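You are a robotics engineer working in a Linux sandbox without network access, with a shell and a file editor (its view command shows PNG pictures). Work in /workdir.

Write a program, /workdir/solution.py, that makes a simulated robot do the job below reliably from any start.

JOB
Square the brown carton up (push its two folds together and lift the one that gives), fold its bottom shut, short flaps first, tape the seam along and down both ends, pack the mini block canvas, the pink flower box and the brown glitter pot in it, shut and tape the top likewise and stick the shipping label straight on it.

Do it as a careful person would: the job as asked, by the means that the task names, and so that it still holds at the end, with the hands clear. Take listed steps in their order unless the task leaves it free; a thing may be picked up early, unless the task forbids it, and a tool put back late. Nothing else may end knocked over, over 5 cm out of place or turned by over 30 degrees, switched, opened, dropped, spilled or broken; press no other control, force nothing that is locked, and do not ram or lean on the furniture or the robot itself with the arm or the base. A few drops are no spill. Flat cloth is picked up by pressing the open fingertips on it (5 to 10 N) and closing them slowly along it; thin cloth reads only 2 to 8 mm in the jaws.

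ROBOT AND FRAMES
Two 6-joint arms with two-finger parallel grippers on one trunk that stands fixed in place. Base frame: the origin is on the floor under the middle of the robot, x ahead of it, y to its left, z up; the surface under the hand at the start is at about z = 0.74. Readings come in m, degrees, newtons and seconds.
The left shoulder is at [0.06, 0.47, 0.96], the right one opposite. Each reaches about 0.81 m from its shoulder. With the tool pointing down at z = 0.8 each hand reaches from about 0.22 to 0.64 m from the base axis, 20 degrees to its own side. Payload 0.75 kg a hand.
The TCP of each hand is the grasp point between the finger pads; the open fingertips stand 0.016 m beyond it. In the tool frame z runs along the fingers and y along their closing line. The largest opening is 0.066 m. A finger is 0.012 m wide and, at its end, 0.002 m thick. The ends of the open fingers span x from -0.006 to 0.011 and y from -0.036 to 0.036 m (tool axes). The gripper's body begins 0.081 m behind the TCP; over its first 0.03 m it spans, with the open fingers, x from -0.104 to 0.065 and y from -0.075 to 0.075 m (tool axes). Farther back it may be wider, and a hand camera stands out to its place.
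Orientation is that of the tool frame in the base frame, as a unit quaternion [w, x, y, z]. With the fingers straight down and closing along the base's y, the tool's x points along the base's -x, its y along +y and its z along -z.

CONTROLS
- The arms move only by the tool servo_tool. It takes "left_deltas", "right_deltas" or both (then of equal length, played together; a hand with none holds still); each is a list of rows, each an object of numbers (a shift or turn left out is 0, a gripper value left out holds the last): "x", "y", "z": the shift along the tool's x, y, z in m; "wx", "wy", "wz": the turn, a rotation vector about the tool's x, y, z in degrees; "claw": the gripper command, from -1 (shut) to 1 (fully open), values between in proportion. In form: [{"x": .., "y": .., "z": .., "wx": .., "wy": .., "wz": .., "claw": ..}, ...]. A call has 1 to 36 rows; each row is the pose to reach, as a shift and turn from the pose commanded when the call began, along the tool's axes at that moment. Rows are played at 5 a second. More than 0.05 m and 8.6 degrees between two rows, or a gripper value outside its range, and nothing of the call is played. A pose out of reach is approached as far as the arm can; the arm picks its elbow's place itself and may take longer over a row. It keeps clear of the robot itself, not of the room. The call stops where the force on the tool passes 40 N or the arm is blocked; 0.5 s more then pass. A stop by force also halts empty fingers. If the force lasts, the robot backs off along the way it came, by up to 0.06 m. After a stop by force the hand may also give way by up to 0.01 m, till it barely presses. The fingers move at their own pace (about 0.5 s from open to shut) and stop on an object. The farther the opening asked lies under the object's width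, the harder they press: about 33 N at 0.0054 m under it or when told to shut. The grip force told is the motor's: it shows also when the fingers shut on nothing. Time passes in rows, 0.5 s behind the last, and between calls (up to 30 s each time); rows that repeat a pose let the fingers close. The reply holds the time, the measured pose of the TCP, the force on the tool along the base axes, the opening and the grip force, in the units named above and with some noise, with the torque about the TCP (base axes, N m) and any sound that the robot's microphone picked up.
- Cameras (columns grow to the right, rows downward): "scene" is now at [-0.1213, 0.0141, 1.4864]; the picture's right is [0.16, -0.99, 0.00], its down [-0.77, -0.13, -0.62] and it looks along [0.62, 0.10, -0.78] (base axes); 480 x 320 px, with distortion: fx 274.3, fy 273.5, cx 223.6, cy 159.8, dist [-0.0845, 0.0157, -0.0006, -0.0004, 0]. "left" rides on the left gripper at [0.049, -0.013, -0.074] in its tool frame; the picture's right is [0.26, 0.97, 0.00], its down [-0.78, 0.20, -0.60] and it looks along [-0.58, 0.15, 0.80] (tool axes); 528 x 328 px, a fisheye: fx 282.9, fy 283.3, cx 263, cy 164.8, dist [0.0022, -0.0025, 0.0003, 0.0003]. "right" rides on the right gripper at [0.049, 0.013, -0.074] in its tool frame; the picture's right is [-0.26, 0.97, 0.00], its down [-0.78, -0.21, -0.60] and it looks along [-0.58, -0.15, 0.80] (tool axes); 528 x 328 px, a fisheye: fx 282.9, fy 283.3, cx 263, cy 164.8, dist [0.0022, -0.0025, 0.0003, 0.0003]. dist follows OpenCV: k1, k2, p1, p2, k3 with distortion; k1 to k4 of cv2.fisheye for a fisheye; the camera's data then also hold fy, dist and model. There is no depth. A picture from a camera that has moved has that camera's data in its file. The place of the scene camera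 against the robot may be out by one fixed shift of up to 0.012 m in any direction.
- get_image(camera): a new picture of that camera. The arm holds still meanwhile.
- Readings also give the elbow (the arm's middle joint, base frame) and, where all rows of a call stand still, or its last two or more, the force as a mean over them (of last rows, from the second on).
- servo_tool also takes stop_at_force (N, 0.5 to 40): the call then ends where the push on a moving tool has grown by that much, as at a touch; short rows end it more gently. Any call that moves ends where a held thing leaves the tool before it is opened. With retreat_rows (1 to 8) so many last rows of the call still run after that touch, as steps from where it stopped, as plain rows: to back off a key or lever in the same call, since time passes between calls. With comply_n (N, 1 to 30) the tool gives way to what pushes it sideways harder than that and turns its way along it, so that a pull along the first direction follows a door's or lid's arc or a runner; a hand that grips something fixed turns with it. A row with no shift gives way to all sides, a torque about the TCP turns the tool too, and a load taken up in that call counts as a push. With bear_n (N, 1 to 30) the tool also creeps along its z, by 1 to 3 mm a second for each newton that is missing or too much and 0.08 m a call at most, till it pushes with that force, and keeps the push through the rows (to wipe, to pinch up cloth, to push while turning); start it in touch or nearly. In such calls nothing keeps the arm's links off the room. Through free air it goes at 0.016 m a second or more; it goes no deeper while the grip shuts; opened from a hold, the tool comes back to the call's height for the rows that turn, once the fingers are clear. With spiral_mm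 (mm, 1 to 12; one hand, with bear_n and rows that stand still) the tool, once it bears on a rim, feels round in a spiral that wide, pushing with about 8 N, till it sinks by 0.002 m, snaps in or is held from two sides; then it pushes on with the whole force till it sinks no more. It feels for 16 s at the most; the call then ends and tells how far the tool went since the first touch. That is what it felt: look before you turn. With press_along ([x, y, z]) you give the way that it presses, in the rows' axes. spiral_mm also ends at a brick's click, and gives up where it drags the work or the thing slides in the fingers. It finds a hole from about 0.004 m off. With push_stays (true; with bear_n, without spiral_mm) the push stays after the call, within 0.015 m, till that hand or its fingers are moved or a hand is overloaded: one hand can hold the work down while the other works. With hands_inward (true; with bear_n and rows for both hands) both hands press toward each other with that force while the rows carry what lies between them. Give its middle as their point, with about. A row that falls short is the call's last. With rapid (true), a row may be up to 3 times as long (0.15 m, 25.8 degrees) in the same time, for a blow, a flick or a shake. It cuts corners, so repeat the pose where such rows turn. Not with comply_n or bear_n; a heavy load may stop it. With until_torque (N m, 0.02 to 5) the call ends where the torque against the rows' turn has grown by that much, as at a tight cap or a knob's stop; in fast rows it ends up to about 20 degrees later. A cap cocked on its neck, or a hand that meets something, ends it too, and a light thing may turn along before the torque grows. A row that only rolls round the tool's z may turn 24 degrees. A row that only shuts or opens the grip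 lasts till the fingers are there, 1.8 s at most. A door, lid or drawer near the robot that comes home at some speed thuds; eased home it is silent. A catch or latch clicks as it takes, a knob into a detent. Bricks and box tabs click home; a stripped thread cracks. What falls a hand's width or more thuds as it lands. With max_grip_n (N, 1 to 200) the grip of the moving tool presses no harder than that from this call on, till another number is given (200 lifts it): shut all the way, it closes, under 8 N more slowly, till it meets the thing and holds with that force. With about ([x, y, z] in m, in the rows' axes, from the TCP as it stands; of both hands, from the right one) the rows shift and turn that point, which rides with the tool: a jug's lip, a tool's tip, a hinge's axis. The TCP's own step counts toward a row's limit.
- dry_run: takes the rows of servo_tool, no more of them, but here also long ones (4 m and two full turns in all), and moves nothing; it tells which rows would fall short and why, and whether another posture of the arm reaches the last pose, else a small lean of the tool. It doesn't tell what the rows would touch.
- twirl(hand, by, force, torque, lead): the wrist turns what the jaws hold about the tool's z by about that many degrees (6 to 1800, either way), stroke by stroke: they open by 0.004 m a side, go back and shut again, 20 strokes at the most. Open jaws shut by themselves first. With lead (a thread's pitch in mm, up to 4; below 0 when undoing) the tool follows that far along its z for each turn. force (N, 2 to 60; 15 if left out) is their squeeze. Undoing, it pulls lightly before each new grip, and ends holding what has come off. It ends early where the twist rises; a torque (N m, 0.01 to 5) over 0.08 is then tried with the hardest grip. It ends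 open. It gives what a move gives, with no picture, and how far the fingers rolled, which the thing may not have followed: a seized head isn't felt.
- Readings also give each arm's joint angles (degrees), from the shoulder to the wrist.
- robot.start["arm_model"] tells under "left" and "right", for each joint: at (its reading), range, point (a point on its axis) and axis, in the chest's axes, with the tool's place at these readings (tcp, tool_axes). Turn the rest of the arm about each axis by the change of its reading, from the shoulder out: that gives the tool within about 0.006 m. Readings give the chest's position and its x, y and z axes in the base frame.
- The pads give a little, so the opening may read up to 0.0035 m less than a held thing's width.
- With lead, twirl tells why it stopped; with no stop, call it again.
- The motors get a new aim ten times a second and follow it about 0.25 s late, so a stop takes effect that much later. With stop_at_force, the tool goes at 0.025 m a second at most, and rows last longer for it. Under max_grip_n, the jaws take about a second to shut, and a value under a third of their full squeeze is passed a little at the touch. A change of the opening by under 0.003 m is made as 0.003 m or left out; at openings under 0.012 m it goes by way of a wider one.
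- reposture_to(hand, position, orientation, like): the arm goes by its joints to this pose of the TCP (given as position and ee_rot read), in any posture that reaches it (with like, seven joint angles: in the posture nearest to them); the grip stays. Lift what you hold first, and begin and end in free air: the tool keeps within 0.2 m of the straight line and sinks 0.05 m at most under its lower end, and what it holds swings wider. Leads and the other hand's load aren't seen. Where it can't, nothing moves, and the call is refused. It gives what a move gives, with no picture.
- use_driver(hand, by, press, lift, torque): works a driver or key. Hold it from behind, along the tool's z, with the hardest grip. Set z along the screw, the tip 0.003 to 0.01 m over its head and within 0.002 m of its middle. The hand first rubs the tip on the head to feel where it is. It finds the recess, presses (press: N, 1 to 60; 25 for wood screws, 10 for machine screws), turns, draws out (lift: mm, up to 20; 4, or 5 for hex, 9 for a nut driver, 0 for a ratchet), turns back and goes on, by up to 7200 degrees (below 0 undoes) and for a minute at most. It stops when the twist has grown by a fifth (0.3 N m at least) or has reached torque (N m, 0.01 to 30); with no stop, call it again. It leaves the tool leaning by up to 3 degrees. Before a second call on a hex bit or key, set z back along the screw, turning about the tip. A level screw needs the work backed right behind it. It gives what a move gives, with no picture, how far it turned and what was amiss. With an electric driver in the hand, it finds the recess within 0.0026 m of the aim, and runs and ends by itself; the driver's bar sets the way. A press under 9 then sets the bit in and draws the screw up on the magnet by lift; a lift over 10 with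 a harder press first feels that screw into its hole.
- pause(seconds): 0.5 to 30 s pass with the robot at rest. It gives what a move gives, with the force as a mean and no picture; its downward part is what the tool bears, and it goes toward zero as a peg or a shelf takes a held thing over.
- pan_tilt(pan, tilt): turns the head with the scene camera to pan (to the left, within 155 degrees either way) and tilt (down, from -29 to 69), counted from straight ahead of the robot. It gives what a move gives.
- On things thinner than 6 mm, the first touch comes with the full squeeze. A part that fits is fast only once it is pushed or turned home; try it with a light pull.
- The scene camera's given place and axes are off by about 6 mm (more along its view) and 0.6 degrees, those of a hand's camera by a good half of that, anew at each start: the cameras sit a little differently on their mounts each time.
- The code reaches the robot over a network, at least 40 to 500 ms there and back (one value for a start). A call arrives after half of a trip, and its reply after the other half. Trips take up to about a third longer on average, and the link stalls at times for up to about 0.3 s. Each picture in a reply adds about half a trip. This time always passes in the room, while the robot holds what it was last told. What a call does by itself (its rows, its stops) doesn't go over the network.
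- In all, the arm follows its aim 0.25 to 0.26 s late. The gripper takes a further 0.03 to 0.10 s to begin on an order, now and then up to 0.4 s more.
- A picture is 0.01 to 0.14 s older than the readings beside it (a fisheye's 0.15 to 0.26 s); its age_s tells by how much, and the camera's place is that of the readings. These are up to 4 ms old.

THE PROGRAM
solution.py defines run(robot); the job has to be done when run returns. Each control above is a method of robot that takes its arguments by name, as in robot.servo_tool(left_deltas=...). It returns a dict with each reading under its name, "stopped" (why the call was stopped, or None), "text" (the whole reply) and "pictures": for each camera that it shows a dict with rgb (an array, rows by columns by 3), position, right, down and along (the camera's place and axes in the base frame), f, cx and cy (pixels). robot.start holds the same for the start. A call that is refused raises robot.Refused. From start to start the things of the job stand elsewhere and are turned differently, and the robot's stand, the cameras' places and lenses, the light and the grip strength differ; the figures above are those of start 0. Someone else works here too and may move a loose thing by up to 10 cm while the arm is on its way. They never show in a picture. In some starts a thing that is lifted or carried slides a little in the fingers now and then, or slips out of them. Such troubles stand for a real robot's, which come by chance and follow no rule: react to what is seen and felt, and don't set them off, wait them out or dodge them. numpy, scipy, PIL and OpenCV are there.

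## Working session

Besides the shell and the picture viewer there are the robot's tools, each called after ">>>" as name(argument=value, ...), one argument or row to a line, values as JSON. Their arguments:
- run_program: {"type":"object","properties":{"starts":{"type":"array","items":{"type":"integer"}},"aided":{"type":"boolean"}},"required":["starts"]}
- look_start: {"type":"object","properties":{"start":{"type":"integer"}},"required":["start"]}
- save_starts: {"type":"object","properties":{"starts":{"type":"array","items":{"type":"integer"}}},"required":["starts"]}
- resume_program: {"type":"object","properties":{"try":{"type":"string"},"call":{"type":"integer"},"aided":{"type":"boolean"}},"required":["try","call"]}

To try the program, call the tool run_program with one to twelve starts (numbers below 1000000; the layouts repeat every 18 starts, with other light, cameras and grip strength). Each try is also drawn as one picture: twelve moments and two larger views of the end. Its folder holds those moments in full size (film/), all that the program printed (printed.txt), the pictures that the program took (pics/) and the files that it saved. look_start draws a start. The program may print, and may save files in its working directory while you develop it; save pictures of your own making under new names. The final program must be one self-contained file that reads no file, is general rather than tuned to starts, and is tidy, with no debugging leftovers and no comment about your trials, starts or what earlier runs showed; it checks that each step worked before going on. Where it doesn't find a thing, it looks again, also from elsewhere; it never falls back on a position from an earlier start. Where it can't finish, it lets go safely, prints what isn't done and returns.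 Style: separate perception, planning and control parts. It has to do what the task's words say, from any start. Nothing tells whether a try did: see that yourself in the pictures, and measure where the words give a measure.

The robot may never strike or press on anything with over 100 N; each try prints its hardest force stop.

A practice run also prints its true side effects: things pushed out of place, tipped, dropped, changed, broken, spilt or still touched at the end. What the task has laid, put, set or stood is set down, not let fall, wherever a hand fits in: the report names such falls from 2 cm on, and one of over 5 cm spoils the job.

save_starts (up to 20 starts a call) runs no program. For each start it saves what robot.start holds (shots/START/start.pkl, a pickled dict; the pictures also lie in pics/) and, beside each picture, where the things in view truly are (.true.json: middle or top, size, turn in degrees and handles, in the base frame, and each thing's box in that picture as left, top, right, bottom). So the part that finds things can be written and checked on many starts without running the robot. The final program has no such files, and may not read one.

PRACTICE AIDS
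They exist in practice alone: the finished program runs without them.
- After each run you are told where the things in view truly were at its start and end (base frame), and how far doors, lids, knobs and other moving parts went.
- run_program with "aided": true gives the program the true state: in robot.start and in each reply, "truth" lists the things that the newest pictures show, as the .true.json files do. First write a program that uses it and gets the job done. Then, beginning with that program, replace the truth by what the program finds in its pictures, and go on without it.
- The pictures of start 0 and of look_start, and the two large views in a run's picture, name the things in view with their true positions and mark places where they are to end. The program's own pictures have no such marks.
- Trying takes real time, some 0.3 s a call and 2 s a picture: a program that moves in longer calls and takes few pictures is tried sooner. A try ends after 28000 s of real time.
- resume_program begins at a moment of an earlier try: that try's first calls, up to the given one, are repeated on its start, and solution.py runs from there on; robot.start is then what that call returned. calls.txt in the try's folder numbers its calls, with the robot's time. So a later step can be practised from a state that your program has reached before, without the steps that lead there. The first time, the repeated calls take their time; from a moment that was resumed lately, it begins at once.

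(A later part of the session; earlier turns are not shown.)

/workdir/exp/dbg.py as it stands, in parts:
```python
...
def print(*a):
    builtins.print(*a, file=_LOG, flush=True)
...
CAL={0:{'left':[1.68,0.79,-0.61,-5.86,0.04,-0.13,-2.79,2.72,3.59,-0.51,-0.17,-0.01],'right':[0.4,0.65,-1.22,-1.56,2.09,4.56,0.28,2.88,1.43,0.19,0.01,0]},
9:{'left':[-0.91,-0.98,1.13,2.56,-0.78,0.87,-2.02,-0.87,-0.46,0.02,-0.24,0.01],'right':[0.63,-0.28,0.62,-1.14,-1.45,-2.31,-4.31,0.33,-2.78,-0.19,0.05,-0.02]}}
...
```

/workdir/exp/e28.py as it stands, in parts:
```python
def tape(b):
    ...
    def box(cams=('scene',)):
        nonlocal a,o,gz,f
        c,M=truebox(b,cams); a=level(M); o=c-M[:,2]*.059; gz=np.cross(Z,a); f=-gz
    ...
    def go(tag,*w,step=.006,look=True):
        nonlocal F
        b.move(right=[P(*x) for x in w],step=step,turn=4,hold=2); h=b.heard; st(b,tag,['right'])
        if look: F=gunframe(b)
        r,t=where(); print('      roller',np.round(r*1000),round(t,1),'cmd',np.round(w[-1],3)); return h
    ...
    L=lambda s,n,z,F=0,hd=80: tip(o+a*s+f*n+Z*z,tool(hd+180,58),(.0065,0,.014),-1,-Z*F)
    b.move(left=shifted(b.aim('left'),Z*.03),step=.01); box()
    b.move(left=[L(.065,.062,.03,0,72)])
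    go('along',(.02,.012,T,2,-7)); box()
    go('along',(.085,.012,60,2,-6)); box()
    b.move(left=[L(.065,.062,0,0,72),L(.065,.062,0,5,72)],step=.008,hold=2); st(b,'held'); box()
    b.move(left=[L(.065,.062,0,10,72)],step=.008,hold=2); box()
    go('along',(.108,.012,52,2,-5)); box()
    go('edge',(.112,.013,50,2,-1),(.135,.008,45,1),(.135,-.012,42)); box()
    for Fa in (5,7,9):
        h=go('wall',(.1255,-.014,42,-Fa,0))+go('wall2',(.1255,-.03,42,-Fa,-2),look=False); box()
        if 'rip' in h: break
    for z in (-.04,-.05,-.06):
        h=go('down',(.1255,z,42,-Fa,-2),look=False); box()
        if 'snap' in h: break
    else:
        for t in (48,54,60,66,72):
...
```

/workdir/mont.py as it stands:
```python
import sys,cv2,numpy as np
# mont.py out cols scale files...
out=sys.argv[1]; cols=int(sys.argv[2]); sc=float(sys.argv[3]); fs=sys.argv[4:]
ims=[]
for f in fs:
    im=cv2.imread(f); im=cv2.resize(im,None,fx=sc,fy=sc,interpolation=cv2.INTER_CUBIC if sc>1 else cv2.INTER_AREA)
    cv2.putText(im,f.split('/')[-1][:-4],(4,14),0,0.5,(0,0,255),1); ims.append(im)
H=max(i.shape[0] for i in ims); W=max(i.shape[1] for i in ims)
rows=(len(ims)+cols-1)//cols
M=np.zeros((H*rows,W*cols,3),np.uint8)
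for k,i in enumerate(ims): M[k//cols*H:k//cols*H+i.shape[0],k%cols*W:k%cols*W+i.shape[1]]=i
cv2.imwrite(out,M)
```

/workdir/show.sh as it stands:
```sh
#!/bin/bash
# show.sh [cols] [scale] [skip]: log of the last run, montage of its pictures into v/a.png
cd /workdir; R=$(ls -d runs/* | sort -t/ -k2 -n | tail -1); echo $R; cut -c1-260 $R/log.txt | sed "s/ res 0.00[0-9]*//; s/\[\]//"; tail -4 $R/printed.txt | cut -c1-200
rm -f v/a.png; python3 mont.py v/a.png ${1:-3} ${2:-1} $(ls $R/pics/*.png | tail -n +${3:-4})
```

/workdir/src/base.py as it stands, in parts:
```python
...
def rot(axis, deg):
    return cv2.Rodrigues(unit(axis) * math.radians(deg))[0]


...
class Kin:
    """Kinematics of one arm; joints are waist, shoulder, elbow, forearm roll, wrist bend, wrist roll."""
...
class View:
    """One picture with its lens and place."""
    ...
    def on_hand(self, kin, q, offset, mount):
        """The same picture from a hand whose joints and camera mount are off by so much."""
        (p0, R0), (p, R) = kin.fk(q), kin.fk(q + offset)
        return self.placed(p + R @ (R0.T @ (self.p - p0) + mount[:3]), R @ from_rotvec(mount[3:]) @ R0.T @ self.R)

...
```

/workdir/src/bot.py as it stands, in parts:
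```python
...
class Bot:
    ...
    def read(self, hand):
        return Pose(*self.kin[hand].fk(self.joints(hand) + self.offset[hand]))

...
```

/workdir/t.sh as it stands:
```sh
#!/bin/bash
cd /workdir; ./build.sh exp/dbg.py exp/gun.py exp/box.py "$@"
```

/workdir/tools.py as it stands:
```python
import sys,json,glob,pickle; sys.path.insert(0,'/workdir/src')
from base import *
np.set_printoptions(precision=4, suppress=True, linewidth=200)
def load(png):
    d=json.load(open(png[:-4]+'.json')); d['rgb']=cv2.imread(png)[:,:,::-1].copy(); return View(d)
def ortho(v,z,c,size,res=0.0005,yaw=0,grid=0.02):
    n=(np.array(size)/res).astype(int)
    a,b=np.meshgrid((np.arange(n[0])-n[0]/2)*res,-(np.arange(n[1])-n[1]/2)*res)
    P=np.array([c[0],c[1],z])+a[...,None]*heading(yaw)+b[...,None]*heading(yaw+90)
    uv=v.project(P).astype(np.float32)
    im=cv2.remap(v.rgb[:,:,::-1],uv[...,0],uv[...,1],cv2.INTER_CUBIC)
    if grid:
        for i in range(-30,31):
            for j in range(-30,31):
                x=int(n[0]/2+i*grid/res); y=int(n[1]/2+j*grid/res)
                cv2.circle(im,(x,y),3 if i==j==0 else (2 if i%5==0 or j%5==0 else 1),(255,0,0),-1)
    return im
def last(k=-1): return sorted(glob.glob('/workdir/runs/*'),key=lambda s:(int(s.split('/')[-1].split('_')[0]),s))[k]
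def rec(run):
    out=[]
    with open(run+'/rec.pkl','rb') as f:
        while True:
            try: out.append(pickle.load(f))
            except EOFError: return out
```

View /workdir/v/a.png

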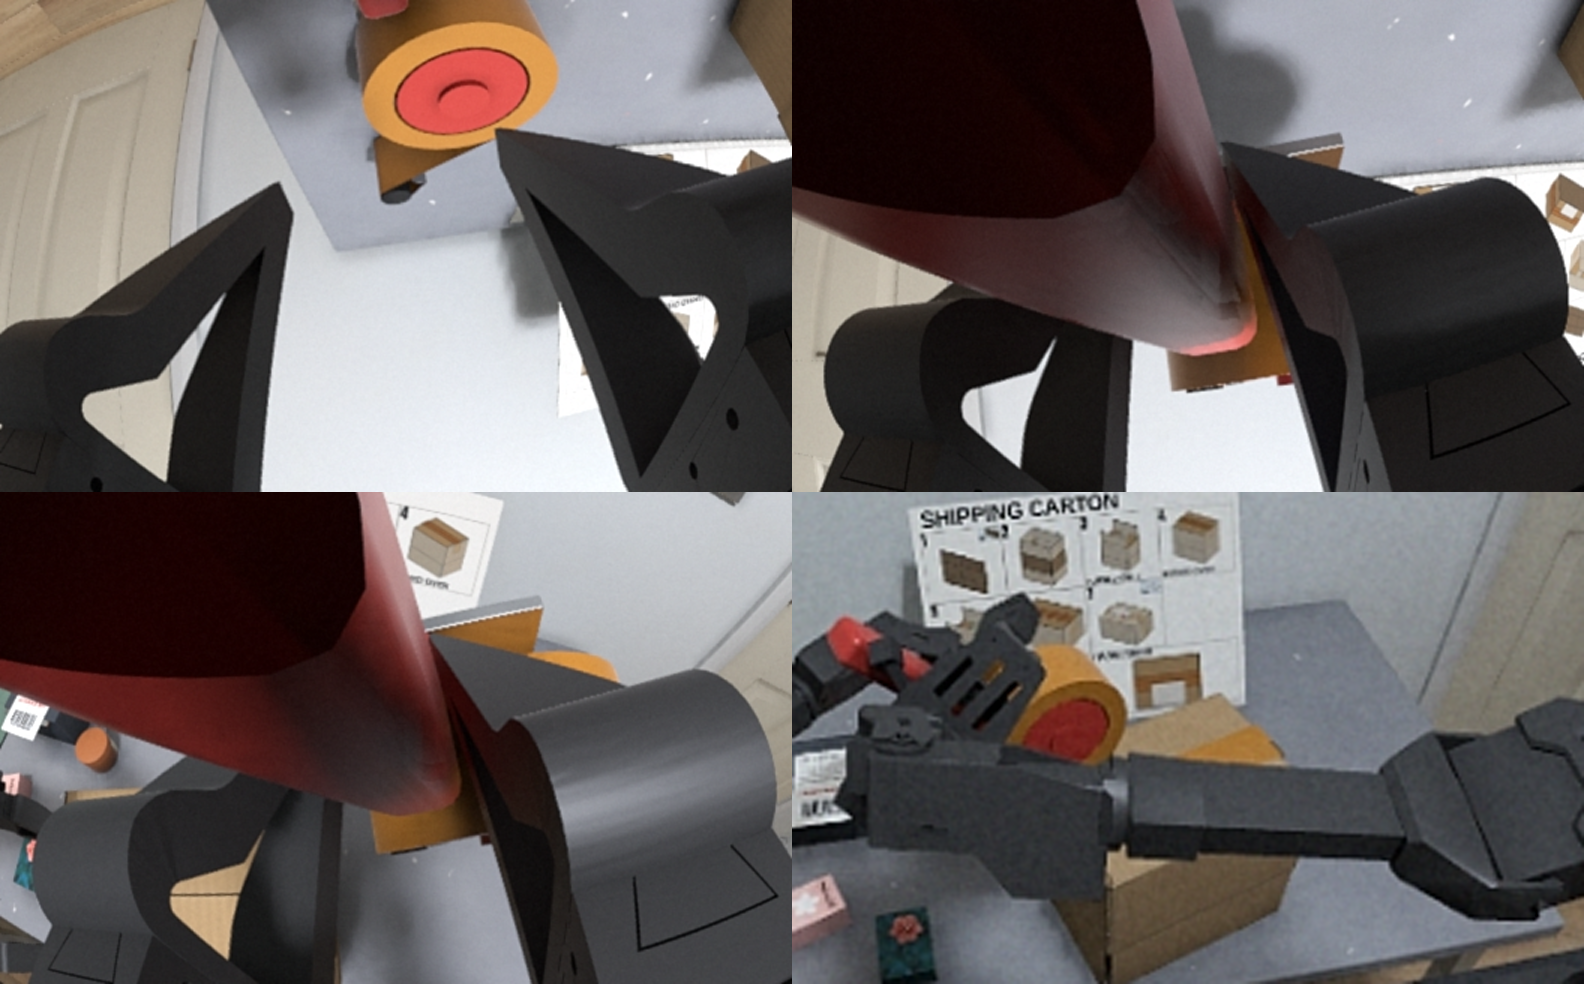

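```bash
cd /workdir && python3 - <<'E'
from tools import *
exec('CAL='+open('exp/dbg.py').read().split('CAL=')[1].split('def mkbot')[0])
c=[]
for run in sorted(glob.glob('runs/0[0-3]*')):
    try: R=rec(run)
    except Exception: continue
    st=int(run.split('start')[1]); now={}
    if st not in CAL: continue
    for n,k,o in R:
        if n=='note': continue
        now.update(o)
        if n=='get_image' and k['camera']=='right':
            g=[t for t in o.get('truth',[]) if 'gun' in t['name']]
            if g and abs(g[0]['centre'][2]-.769)<.002:
                v=View(o['pictures']['right']); x=np.array(CAL[st]['right']); q=np.array(now['right_joint angles'])[[0,1,3,4,5,6]]
                v=v.on_hand(Kin('right'),q,x[:6],np.r_[x[6:9]/1000,np.radians(x[9:])])
                c.append((run,v,g[0])); print(len(c)-1,run,(rot(Z,-g[0]['yaw'])@(v.p-g[0]['centre'])).round(2))
pickle.dump(c,open('v/gunviews.pkl','wb'))
E
```

```text
0 runs/007_start0 [-0.08  0.18  0.3 ]
1 runs/007_start0 [-0.03  0.16  0.29]
2 runs/007_start0 [-0.07  0.34  0.36]
3 runs/007_start0 [-0.27  0.1   0.33]
4 runs/007_start0 [-0.27  0.28  0.32]
5 runs/007_start0 [-0.1   0.16  0.32]
6 runs/007_start0 [0.   0.31 0.36]
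7 runs/007_start0 [-0.05  0.02  0.28]
8 runs/007_start0 [-0.09  0.35  0.36]
9 runs/007_start0 [-0.26  0.28  0.31]
10 runs/007_start0 [-0.    0.11  0.27]
11 runs/007_start0 [-0.07  0.07  0.32]
12 runs/007_start0 [-0.33  0.18  0.24]
13 runs/007_start0 [-0.05  0.14  0.32]
14 runs/007_start0 [-0.08  0.18  0.3 ]
15 runs/007_start9 [-0.13  0.14  0.25]
16 runs/007_start9 [-0.12  0.32  0.28]
17 runs/007_start9 [0.02 0.13 0.27]
18 runs/007_start9 [0.04 0.24 0.3 ]
19 runs/007_start9 [0.08 0.23 0.3 ]
20 runs/007_start9 [-0.16  0.22  0.33]
21 runs/007_start9 [-0.12  0.39  0.32]
22 runs/007_start9 [0.02 0.23 0.32]
23 runs/007_start9 [-0.06  0.3   0.3 ]
24 runs/007_start9 [0.03 0.08 0.26]
25 runs/007_start9 [-0.1   0.39  0.31]
26 runs/007_start9 [0.1  0.16 0.28]
27 runs/007_start9 [0.02 0.14 0.31]
28 runs/008_start9 [-0.09 -0.    0.07]
29 runs/009_start9 [-0.08 -0.    0.14]
30 runs/009_start9 [-0.11 -0.    0.12]
31 runs/009_start9 [-0.12 -0.    0.1 ]
32 runs/013_start9 [-0.05  0.16  0.07]
33 runs/013_start9 [-0.05  0.19  0.21]
34 runs/016_start9 [-0.06  0.21  0.11]
35 runs/018_start9 [-0.05  0.18  0.11]
36 runs/021_start9 [-0.07  0.12  0.06]
```

```bash
cd /workdir && python3 - <<'E'
from tools import *
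c=pickle.load(open('v/gunviews.pkl','rb'))
ims=[]
for i,z in ((7,.743),(26,.743),(10,.743),(26,.794)):
    run,v,g=c[i]; ims.append(ortho(v,z,g['centre'],(.36,.22),res=.00045,yaw=g['yaw'],grid=.02))
cv2.imwrite('v/a.png',np.vstack([np.hstack(ims[:2]),np.hstack(ims[2:])])); print(c[7][2])
E
```

```text
{'name': 'red tape gun', 'centre': [0.531, -0.47, 0.769], 'size': [0.307, 0.125, 0.058], 'yaw': -4.0, 'tilt': 0, 'foot_top_z': [0.74, 0.798], 'handles': [[0.436, -0.48, 0.769]]}
```

View /workdir/v/a.png

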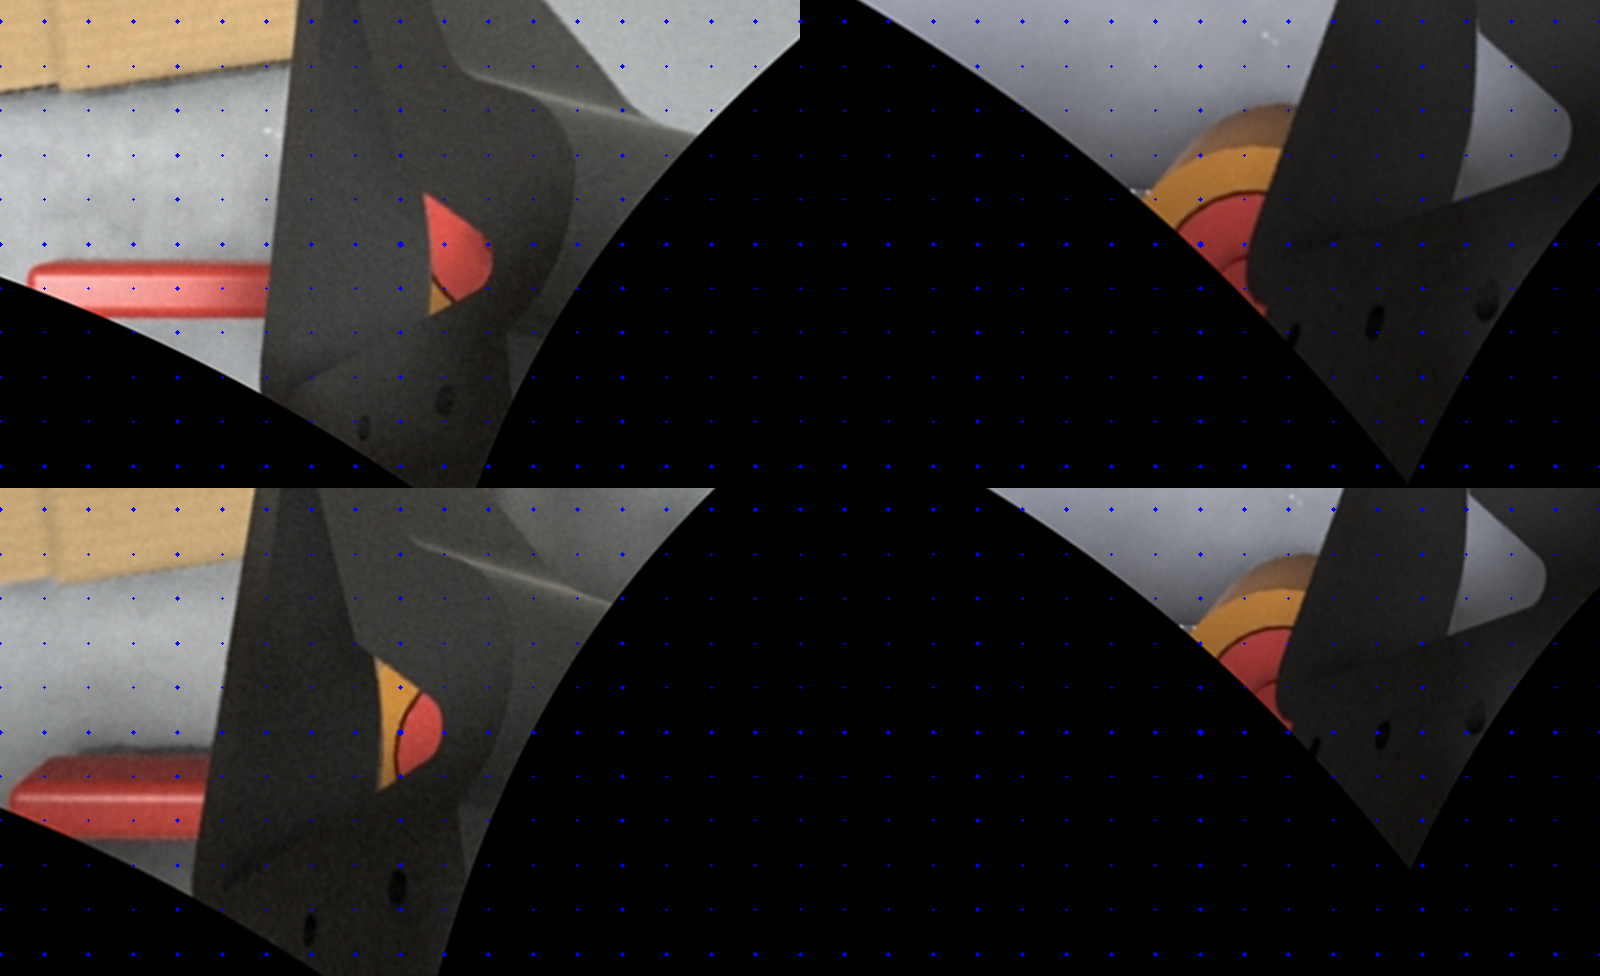

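```bash
cd /workdir && python3 - <<'E'
from tools import *
ims=[]
c=pickle.load(open('v/gunviews.pkl','rb'))
for i in (29,): 
    run,v,g=c[i]; ims.append(ortho(v,.743,g['centre'],(.36,.22),res=.00045,yaw=g['yaw'],grid=.02))
v=load('runs/056_start9/pics/157_scene.png'); ims.append(cv2.resize(v.rgb[30:140,230:400,::-1],ims[0].shape[1::-1],interpolation=cv2.INTER_CUBIC))
cv2.imwrite('v/a.png',np.hstack(ims))
E
ls v | head -50
```

```text
a.png
all0.png
all1.png
b.png
bot_old.py
gunviews.pkl
lay.png
s0.png
```

View /workdir/v/a.png

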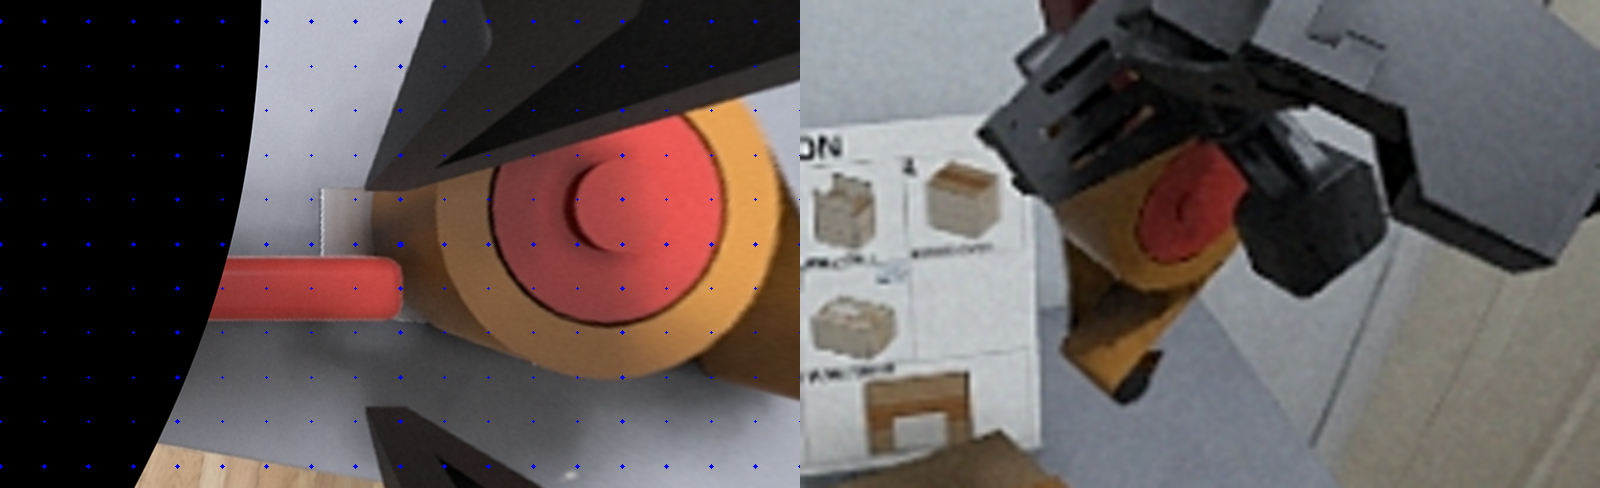

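```bash
cd /workdir && python3 - <<'E'
s=open('exp/e28.py').read()
s=s.replace("go('edge',(.112,.013,50,2,-1),(.135,.008,45,1),(.135,-.012,42)); box()","go('edge',(.112,.013,52,2,-1),(.138,.008,52,1),(.135,-.014,47)); box()")
open('exp/e28.py','w').write(s)
E
./t.sh exp/e28.py; python3 sim.py runs/053_start9 32 2>&1 | tail -1
```

```text
ok 100 s
```

>>> resume_program(
  try="053_start9",
  call=69,
  aided=true,
)

```text
start 9: the program crashed; ended at 153 s after 11 calls; force stops 0; side effects: order carton back bottom is still touched; order carton front bottom is still touched; picture: runs/059_start9/film.png
truly, at the start (base frame, m): brown carton middle [0.435, -0.09, 0.742], turned -90.0 degrees; mini block canvas middle [0.35, 0.1, 0.757], turned -87.0 degrees; brown carton inside top [0.385, -0.09, 0.823], turned -90.0 degrees; pink flower box middle [0.408, 0.21, 0.757], turned -159.0 degrees; brown glitter pot middle [0.517, 0.065, 0.76], turned 143.0 degrees; shipping label middle [0.545, 0.175, 0.815], turned -90.0 degrees; label feeder middle [0.571, 0.175, 0.777], turned -90.0 degrees; brown carton left bottom flap middle [0.343, -0.06, 0.748], turned to 0.0 degrees (shut 90.0, open 0.0); brown carton back bottom flap middle [0.339, -0.25, 0.751], turned to 0.0 degrees (shut 90.0, open 0.0); brown carton front bottom flap middle [0.339, -0.09, 0.742], turned to 0.0 degrees (shut 90.0, open 0.0); brown carton left wall middle [0.435, -0.06, 0.748], turned to 2.0 degrees (shut 90.0, open 0.0); brown carton back wall middle [0.435, -0.25, 0.751], turned to 178.0 degrees (shut 90.0, open 0.0); brown carton left top flap middle [0.527, -0.06, 0.748], turned to 0.0 degrees (shut 90.0, open 0.0); brown carton front top flap middle [0.531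, -0.09, 0.742], turned to 0.0 degrees (shut 90.0, open 0.0); brown carton back top flap middle [0.531, -0.25, 0.751], turned to 0.0 degrees (shut 90.0, open 0.0)
truly, at the end (base frame, m): brown carton middle [0.299, -0.206, 0.876], turned -73.0 degrees; mini block canvas middle [0.35, 0.1, 0.757], turned -87.0 degrees; brown carton inside top [0.377, -0.182, 0.926], turned -73.0 degrees; pink flower box middle [0.408, 0.21, 0.757], turned -159.0 degrees; brown glitter pot middle [0.517, 0.065, 0.76], turned 143.0 degrees; shipping label middle [0.545, 0.175, 0.815], turned -90.0 degrees; brown carton left bottom flap middle [0.355, -0.115, 0.922], turned to 98.3 degrees (shut 90.0, open 0.0); brown carton front bottom flap middle [0.337, -0.194, 0.936], turned to 84.5 degrees (shut 90.0, open 0.0); brown carton back bottom flap middle [0.417, -0.172, 0.935], turned to 85.9 degrees (shut 90.0, open 0.0); brown carton left wall middle [0.344, -0.076, 0.876], turned to 89.0 degrees (shut 90.0, open 0.0); brown carton back wall middle [0.456, -0.16, 0.876], turned to 91.0 degrees (shut 90.0, open 0.0); brown carton right bottom flap middle [0.399, -0.251, 0.924], turned to 96.2 degrees (shut 90.0, open 0.0); brown carton left top flap middle [0.344, -0.076, 0.784], turned to -0.0 degrees (shut 90.0, open 0.0); brown carton right wall middle [0.411, -0.29, 0.876], turned to 89.0 degrees (shut 90.0, open 0.0); brown carton front top flap middle [0.3, -0.206, 0.78], turned to 1.2 degrees (shut 90.0, open 0.0); brown carton back top flap middle [0.455, -0.16, 0.78], turned to 1.5 degrees (shut 90.0, open 0.0)
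truly, parts that move: brown carton left bottom flap turns from 90 (shut) to 0 (open) degrees: 0 at the start, 0 to 98.3 on the way, 98.3 at the end; brown carton back bottom flap turns from 90 (shut) to 0 (open) degrees: 0 at the start, 0 to 90.6 on the way, 85.9 at the end; brown carton front bottom flap turns from 90 (shut) to 0 (open) degrees: 0 at the start, 0 to 90.7 on the way, 84.5 at the end; brown carton left wall turns from 90 (shut) to 0 (open) degrees: 2 at the start, 2 to 89 on the way, 89 at the end; brown carton back wall turns from 90 (shut) to 0 (open) degrees: 178 at the start, 91 to 178 on the way, 91 at the end; brown carton left top flap turns from 90 (shut) to 0 (open) degrees: 0 at the start, 0 to 0 on the way, -0 at the end; brown carton front top flap turns from 90 (shut) to 0 (open) degrees: 0 at the start, 0 to 1.2 on the way, 1.2 at the end; brown carton back top flap turns from 90 (shut) to 0 (open) degrees: 0 at the start, 0 to 1.5 on the way, 1.5 at the end
Traceback (most recent call last):
  File "solution.py", line 688, in run
    takegun(b); tape(b)
                ~~~~^^^
  File "solution.py", line 657, in tape
    b.approach(right=[P(-.16,.03,70),P(-.15,-.05,82),P(-.1255,.022,80),P(.09,.012,55),P(.135,0,42)]); F=gunframe(b)
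                                                                                                        ~~~~~~~~^^^
  File "solution.py", line 519, in gunframe
    P=b.read('right'); c=P.R.T@(g['centre']-P.p); d=P.R.T@(np.array(g['centre'])-g['handles'][0])
                                ~^^^^^^^^^^
TypeError: 'NoneType' object is not subscriptable
```

```bash
cd /workdir && ./show.sh 4 1 1 | sed 's/lBf=.*rw=[0-9]*//; s/ u \[.*//' | awk '!(/box/ && $0==p){print} /box/{p=$0}' | sed -n '/edge/,$p'
```

```text
(no output)
```

```bash
cd /workdir && cat runs/059_start9/log.txt | cut -c1-200; python3 - <<'E'
from tools import *
R=rec('runs/059_start9')
for n,k,o in R:
    if n not in('note','get_image'): print(n,o['time'],o['right_position'],o['right_finger_gap'],o['stopped'],[l for l in o['text'].split('\n') if 'heard' in l])
E
python3 mont.py v/a.png 3 1 $(ls runs/059_start9/pics/*.png | tail -4) $(ls runs/059_start9/film/*.png | tail -2)
```

```text
[lift] t=147.5 n=6 | r p[ 0.423 -0.541  0.86 ] e[ 1. -6. -1.] r[-0.5  0.   0.2] F[ 2.  -0.1 -9.5] g0.0217 
   in hand [-1.  2. -3.]
    box [ 0.377 -0.183  0.876] a [-0.292  0.957  0.002] u [-0.001  0.002 -1.   ] res 0.0012  bBf=91 bw=91 fBf=91 ftf=1 lBf=98 ltf=-0 lw=89 rBf=96 rw=89 []
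start 134.3 [0.288, -0.2851, 1.0731] 0.066 None []
servo_tool 138.3 [0.4065, -0.5505, 0.902] 0.0529 None []
servo_tool 141.0 [0.4227, -0.5492, 0.809] 0.0529 None []
servo_tool 142.9 [0.4218, -0.5484, 0.7575] 0.0529 None []
servo_tool 144.6 [0.4229, -0.5492, 0.7573] 0.0217 None []
servo_tool 147.5 [0.4272, -0.5511, 0.8617] 0.0217 None []
servo_tool 152.3 [0.5146, -0.4555, 1.038] 0.0 stopped in row 14 (right hand): the held thing left the tool; the commanded pose is now the measured one []
```

View /workdir/v/a.png

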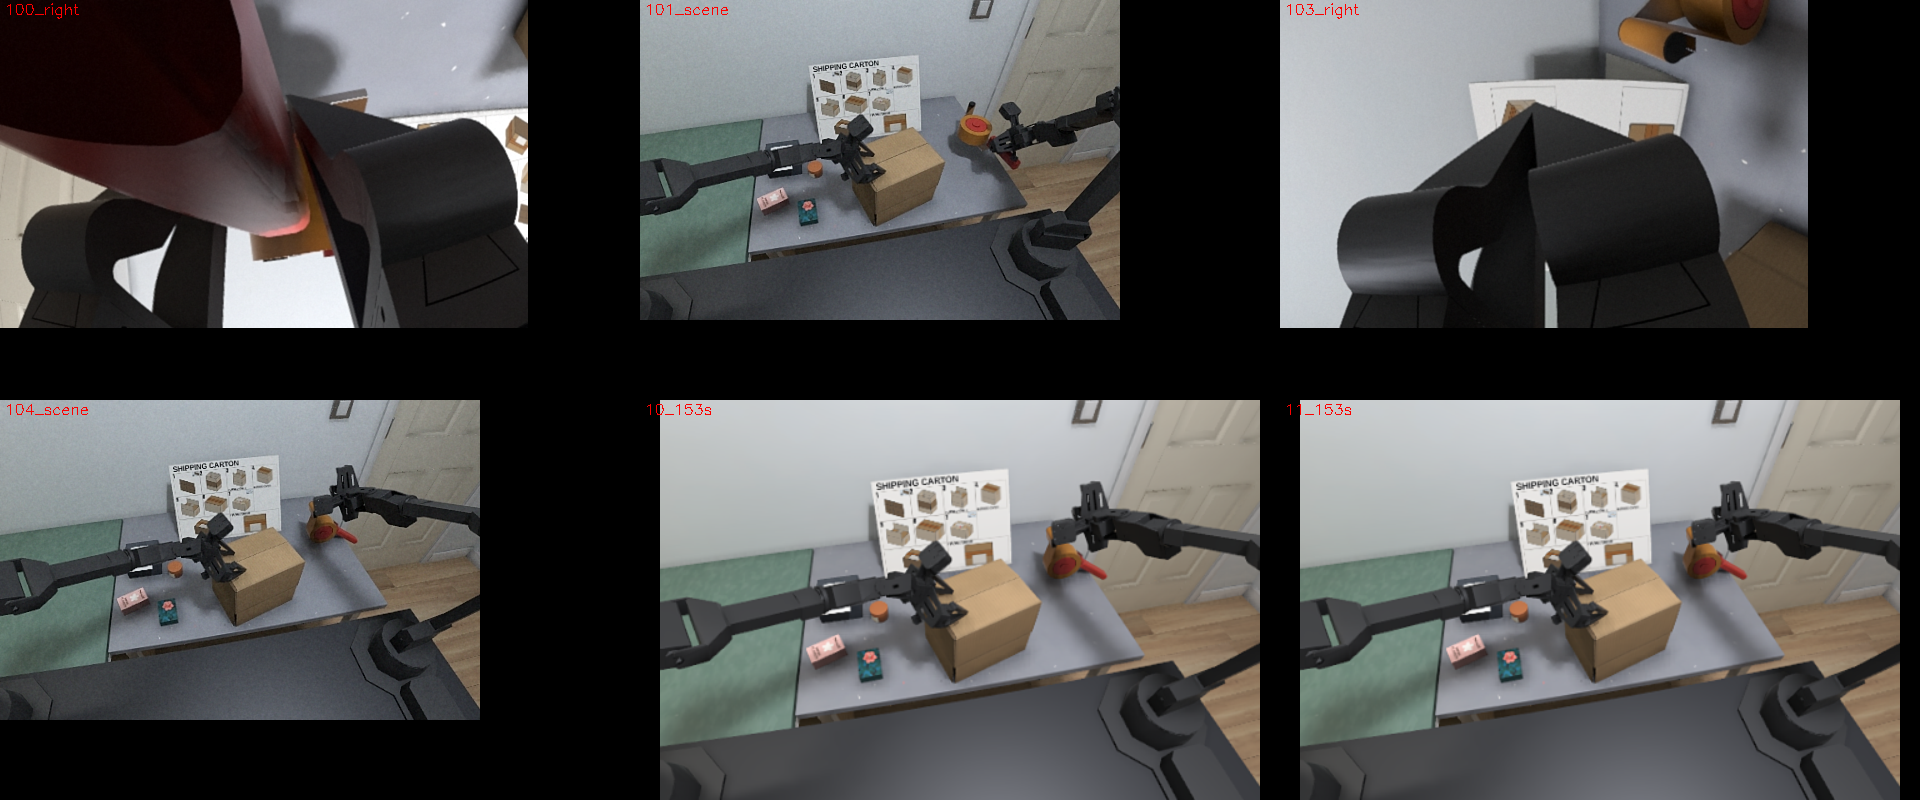

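>>> resume_program(
  try="053_start9",
  call=69,
  aided=true,
)

```text
start 9: the program ran to its end; ended at 240 s after 72 calls; force stops 0; side effects: tape gun is still touched; picture: runs/060_start9/film.png
truly, at the start (base frame, m): brown carton middle [0.435, -0.09, 0.742], turned -90.0 degrees; mini block canvas middle [0.35, 0.1, 0.757], turned -87.0 degrees; brown carton inside top [0.385, -0.09, 0.823], turned -90.0 degrees; pink flower box middle [0.408, 0.21, 0.757], turned -159.0 degrees; brown glitter pot middle [0.517, 0.065, 0.76], turned 143.0 degrees; shipping label middle [0.545, 0.175, 0.815], turned -90.0 degrees; label feeder middle [0.571, 0.175, 0.777], turned -90.0 degrees; brown carton left bottom flap middle [0.343, -0.06, 0.748], turned to 0.0 degrees (shut 90.0, open 0.0); brown carton back bottom flap middle [0.339, -0.25, 0.751], turned to 0.0 degrees (shut 90.0, open 0.0); brown carton front bottom flap middle [0.339, -0.09, 0.742], turned to 0.0 degrees (shut 90.0, open 0.0); brown carton left wall middle [0.435, -0.06, 0.748], turned to 2.0 degrees (shut 90.0, open 0.0); brown carton back wall middle [0.435, -0.25, 0.751], turned to 178.0 degrees (shut 90.0, open 0.0); brown carton left top flap middle [0.527, -0.06, 0.748], turned to 0.0 degrees (shut 90.0, open 0.0); brown carton front top flap middle [0.531, -0.09, 0.742], turned to 0.0 degrees (shut 90.0, open 0.0); brown carton back top flap middle [0.531, -0.25, 0.751], turned to 0.0 degrees (shut 90.0, open 0.0)
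truly, at the end (base frame, m): brown carton middle [0.299, -0.207, 0.876], turned -73.0 degrees; mini block canvas middle [0.35, 0.1, 0.757], turned -87.0 degrees; brown carton inside top [0.377, -0.182, 0.926], turned -73.0 degrees; pink flower box middle [0.408, 0.21, 0.757], turned -159.0 degrees; brown glitter pot middle [0.517, 0.065, 0.76], turned 143.0 degrees; shipping label middle [0.545, 0.175, 0.815], turned -90.0 degrees; red tape gun middle [0.408, -0.275, 1.199], turned -71.0 degrees; brown carton left wall middle [0.344, -0.077, 0.876], turned to 89.0 degrees (shut 90.0, open 0.0); brown carton left bottom flap middle [0.356, -0.115, 0.922], turned to 98.3 degrees (shut 90.0, open 0.0); brown carton left top flap middle [0.344, -0.077, 0.784], turned to -0.0 degrees (shut 90.0, open 0.0); brown carton front bottom flap middle [0.338, -0.194, 0.932], turned to 90.6 degrees (shut 90.0, open 0.0); brown carton back bottom flap middle [0.417, -0.172, 0.932], turned to 90.8 degrees (shut 90.0, open 0.0); brown carton back wall middle [0.456, -0.16, 0.876], turned to 91.0 degrees (shut 90.0, open 0.0); brown carton right bottom flap middle [0.399, -0.252, 0.92], turned to 101.9 degrees (shut 90.0, open 0.0); brown carton back top flap middle [0.455, -0.16, 0.78], turned to 1.4 degrees (shut 90.0, open 0.0); brown carton front top flap middle [0.3, -0.206, 0.78], turned to 1.2 degrees (shut 90.0, open 0.0)
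truly, parts that move: brown carton left bottom flap turns from 90 (shut) to 0 (open) degrees: 0 at the start, 0 to 98.3 on the way, 98.3 at the end; brown carton back bottom flap turns from 90 (shut) to 0 (open) degrees: 0 at the start, 0 to 90.9 on the way, 90.8 at the end; brown carton front bottom flap turns from 90 (shut) to 0 (open) degrees: 0 at the start, 0 to 90.7 on the way, 90.6 at the end; brown carton left wall turns from 90 (shut) to 0 (open) degrees: 2 at the start, 2 to 89 on the way, 89 at the end; brown carton back wall turns from 90 (shut) to 0 (open) degrees: 178 at the start, 91 to 178 on the way, 91 at the end; brown carton left top flap turns from 90 (shut) to 0 (open) degrees: 0 at the start, 0 to 0 on the way, -0 at the end; brown carton front top flap turns from 90 (shut) to 0 (open) degrees: 0 at the start, 0 to 1.2 on the way, 1.2 at the end; brown carton back top flap turns from 90 (shut) to 0 (open) degrees: 0 at the start, 0 to 1.4 on the way, 1.4 at the end
```

```bash
cd /workdir && ./show.sh 4 1 1 | sed 's/lBf=.*rw=[0-9]*//; s/ u \[.*//' | awk '!(/box/ && $0==p){print} /box/{p=$0}' | sed -n '/edge/,$p'
```

```text
[edge] t=196.1 n=36 | r p[0.318 0.046 1.079] e[ 1. -4. -1.] r[ 0.4 -0.4 -0.4] F[ 0.8  2.  -3.5] g0.0216 
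   gun lean 34.3 tcp [-55. -17. -10.]
      roller [129.  -3. -23.] 47.3 cmd [ 0.135 -0.014 47.   ]
[wall] t=198.2 n=39 | r p[0.32  0.046 1.076] e[  4. -11.  -1.] r[-1.  -0.1 -1.5] F[ -3.  -20.1  -8.2] g0.0223 
   gun lean 34.1 tcp [-57. -12. -10.]
      roller [113.   3. -18.] 41.0 cmd [ 0.126 -0.014 42.    -5.     0.   ]
[wall2] t=199.9 n=41 | r p[0.32  0.045 1.061] e[  4. -10.  -5.] r[-1.5 -0.  -1.2] F[ 4.2 30.3 -1.6] g0.0223 
      roller [111.   3. -32.] 40.6 cmd [ 0.126 -0.03  42.    -5.    -2.   ]
    box [ 0.377 -0.183  0.876] a [-0.292  0.957  0.002]
[wall] t=201.9 n=43 | r p[0.32  0.042 1.079] e[  5. -13.  -3.] r[-1.8  0.1 -1.7] F[-1.7 -5.2 -3.8] g0.0226 heard: snap
   gun lean 33.9 tcp [-57. -10. -11.]
      roller [109.   5. -16.] 40.3 cmd [ 0.126 -0.014 42.    -7.     0.   ]
[wall2] t=203.9 n=45 | r p[0.319 0.041 1.072] e[  3. -13.   4.] r[-2.5 -0.4 -0.7] F[ 1.8 27.4  3.1] g0.0229 heard: rip, snap
      roller [105.   4. -21.] 39.5 cmd [ 0.126 -0.03  42.    -7.    -2.   ]
    box [ 0.377 -0.183  0.876] a [-0.293  0.956  0.001]
[down] t=205.7 n=47 | r p[0.317 0.042 1.071] e[  1. -12.  13.] r[-2.7 -1.  -0.3] F[-0.4 24.2  6.5] g0.0229 
      roller [105.   3. -21.] 39.1 cmd [ 0.126 -0.04  42.    -7.    -2.   ]
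[down] t=207.4 n=49 | r p[0.315 0.044 1.067] e[ -1. -10.  19.] r[-2.3 -1.6  0.4] F[ 0.2 23.2  8.7] g0.0226 
      roller [109.   0. -25.] 39.4 cmd [ 0.126 -0.05  42.    -7.    -2.   ]
[down] t=209.2 n=51 | r p[0.32  0.039 1.051] e[  5. -15.  13.] r[-0.5 -0.4 -1.4] F[-1.7  4.1 -0.6] g0.0226 
      roller [109.   2. -46.] 41.4 cmd [ 0.126 -0.06  42.    -7.    -2.   ]
[tilt] t=211.5 n=53 | r p[0.323 0.029 1.049] e[ 2. -8. -0.] r[-2.1 -0.4 -0.2] F[ 1.9 24.3 -2.7] g0.0228 
      roller [111.   1. -56.] 45.9 cmd [ 0.126 -0.06  48.    -3.   ]
[tilt] t=213.4 n=54 | r p[0.326 0.014 1.061] e[-1. -5.  2.] r[-1.5 -0.7  0.2] F[ 1.5 22.4 -2.4] g0.0228 
      roller [116.   1. -56.] 52.4 cmd [ 0.126 -0.06  54.    -3.   ]
[tilt] t=215.3 n=55 | r p[ 0.328 -0.004  1.072] e[-4. -4.  5.] r[-0.4 -1.1  0.5] F[ 1.9 21.4  0.4] g0.0226 
      roller [120.   2. -54.] 59.3 cmd [ 0.126 -0.06  60.    -3.   ]
[tilt] t=217.2 n=56 | r p[ 0.333 -0.021  1.079] e[-5. -2.  7.] r[ 0.1 -1.2  0.6] F[ 0.9 18.8  1.5] g0.0226 
      roller [124.   1. -53.] 65.7 cmd [ 0.126 -0.06  66.    -3.   ]
[tilt] t=219.1 n=57 | r p[ 0.338 -0.039  1.086] e[-7. -0. 10.] r[ 1.  -1.4  0.6] F[ 0.4 17.5  4.7] g0.0228 
      roller [129.   1. -50.] 72.5 cmd [ 0.126 -0.06  72.    -3.   ]
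[off] t=221.8 n=58 | r p[0.33  0.001 1.071] e[-1. -4. -1.] r[ 0.5 -0.3 -0.2] F[ -2.2 -11.3  -6.6] g0.0226 
      roller [148.   0. -61.] 66.4 cmd [ 0.15 -0.06 66.  ]
[off] t=223.3 n=59 | r p[0.328 0.01  1.071] e[ 0. -4. -1.] r[ 0.5 -0.4 -0. ] F[ -2.2 -13.8  -7.4] g0.0226 
      roller [157.  -1. -62.] 66.3 cmd [ 0.16 -0.06 66.  ]
[off] t=224.8 n=60 | r p[0.324 0.019 1.072] e[-1. -4. -1.] r[ 0.4 -0.5 -0.1] F[ -2.3 -15.2  -7.3] g0.0226 
      roller [167.   0. -61.] 66.2 cmd [ 0.17 -0.06 66.  ]
[off] t=226.3 n=61 | r p[0.322 0.029 1.072] e[-0. -4. -1.] r[ 0.  -0.2 -0.2] F[ -2.3 -16.   -7.4] g0.0225 
      roller [176.   1. -61.] 66.0 cmd [ 0.18 -0.06 66.  ]
[off] t=227.8 n=62 | r p[0.319 0.039 1.073] e[-0. -4.  0.] r[ 0.1 -0.4 -0.2] F[ -2.4 -17.   -7.2] g0.0225 
      roller [186.   0. -60.] 66.0 cmd [ 0.19 -0.06 66.  ]
[out] t=230.9 n=63 | r p[ 0.334 -0.008  1.174] e[ 0. -3. -2.] r[-0.  -0.2  0.2] F[-0.1  3.4 -7.7] g0.0223 
   gun lean 33.6 tcp [-57. -11. -11.]
      roller [196.   1.  38.] 82.9 cmd [ 0.2   0.04 83.  ]
    box [ 0.377 -0.183  0.876] a [-0.293  0.956  0.002]
    box [ 0.377 -0.183  0.876] a [-0.288  0.958  0.   ]
    box [ 0.377 -0.184  0.876] a [-0.292  0.956  0.   ]
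```

```bash
cd /workdir && python3 - <<'E'
import glob,cv2,numpy as np
fs=sorted(glob.glob('runs/060_start9/pics/*scene.png'))
sel=[fs[i] for i in (8,9,10,11,13,-1)]
ims=[cv2.resize(cv2.imread(f)[110:200,160:250],None,fx=4.3,fy=4.3,interpolation=cv2.INTER_CUBIC) for f in sel]
for l in sorted(glob.glob('runs/060_start9/pics/*left.png'))[-2:]:
  ims.append(cv2.resize(cv2.imread(l)[:, 90:440],ims[0].shape[1::-1]))
cv2.imwrite('v/a.png',np.vstack([np.hstack(ims[:4]),np.hstack(ims[4:])]))
print(sel)
E
```

```text
['runs/060_start9/pics/133_scene.png', 'runs/060_start9/pics/137_scene.png', 'runs/060_start9/pics/141_scene.png', 'runs/060_start9/pics/143_scene.png', 'runs/060_start9/pics/147_scene.png', 'runs/060_start9/pics/167_scene.png']
```

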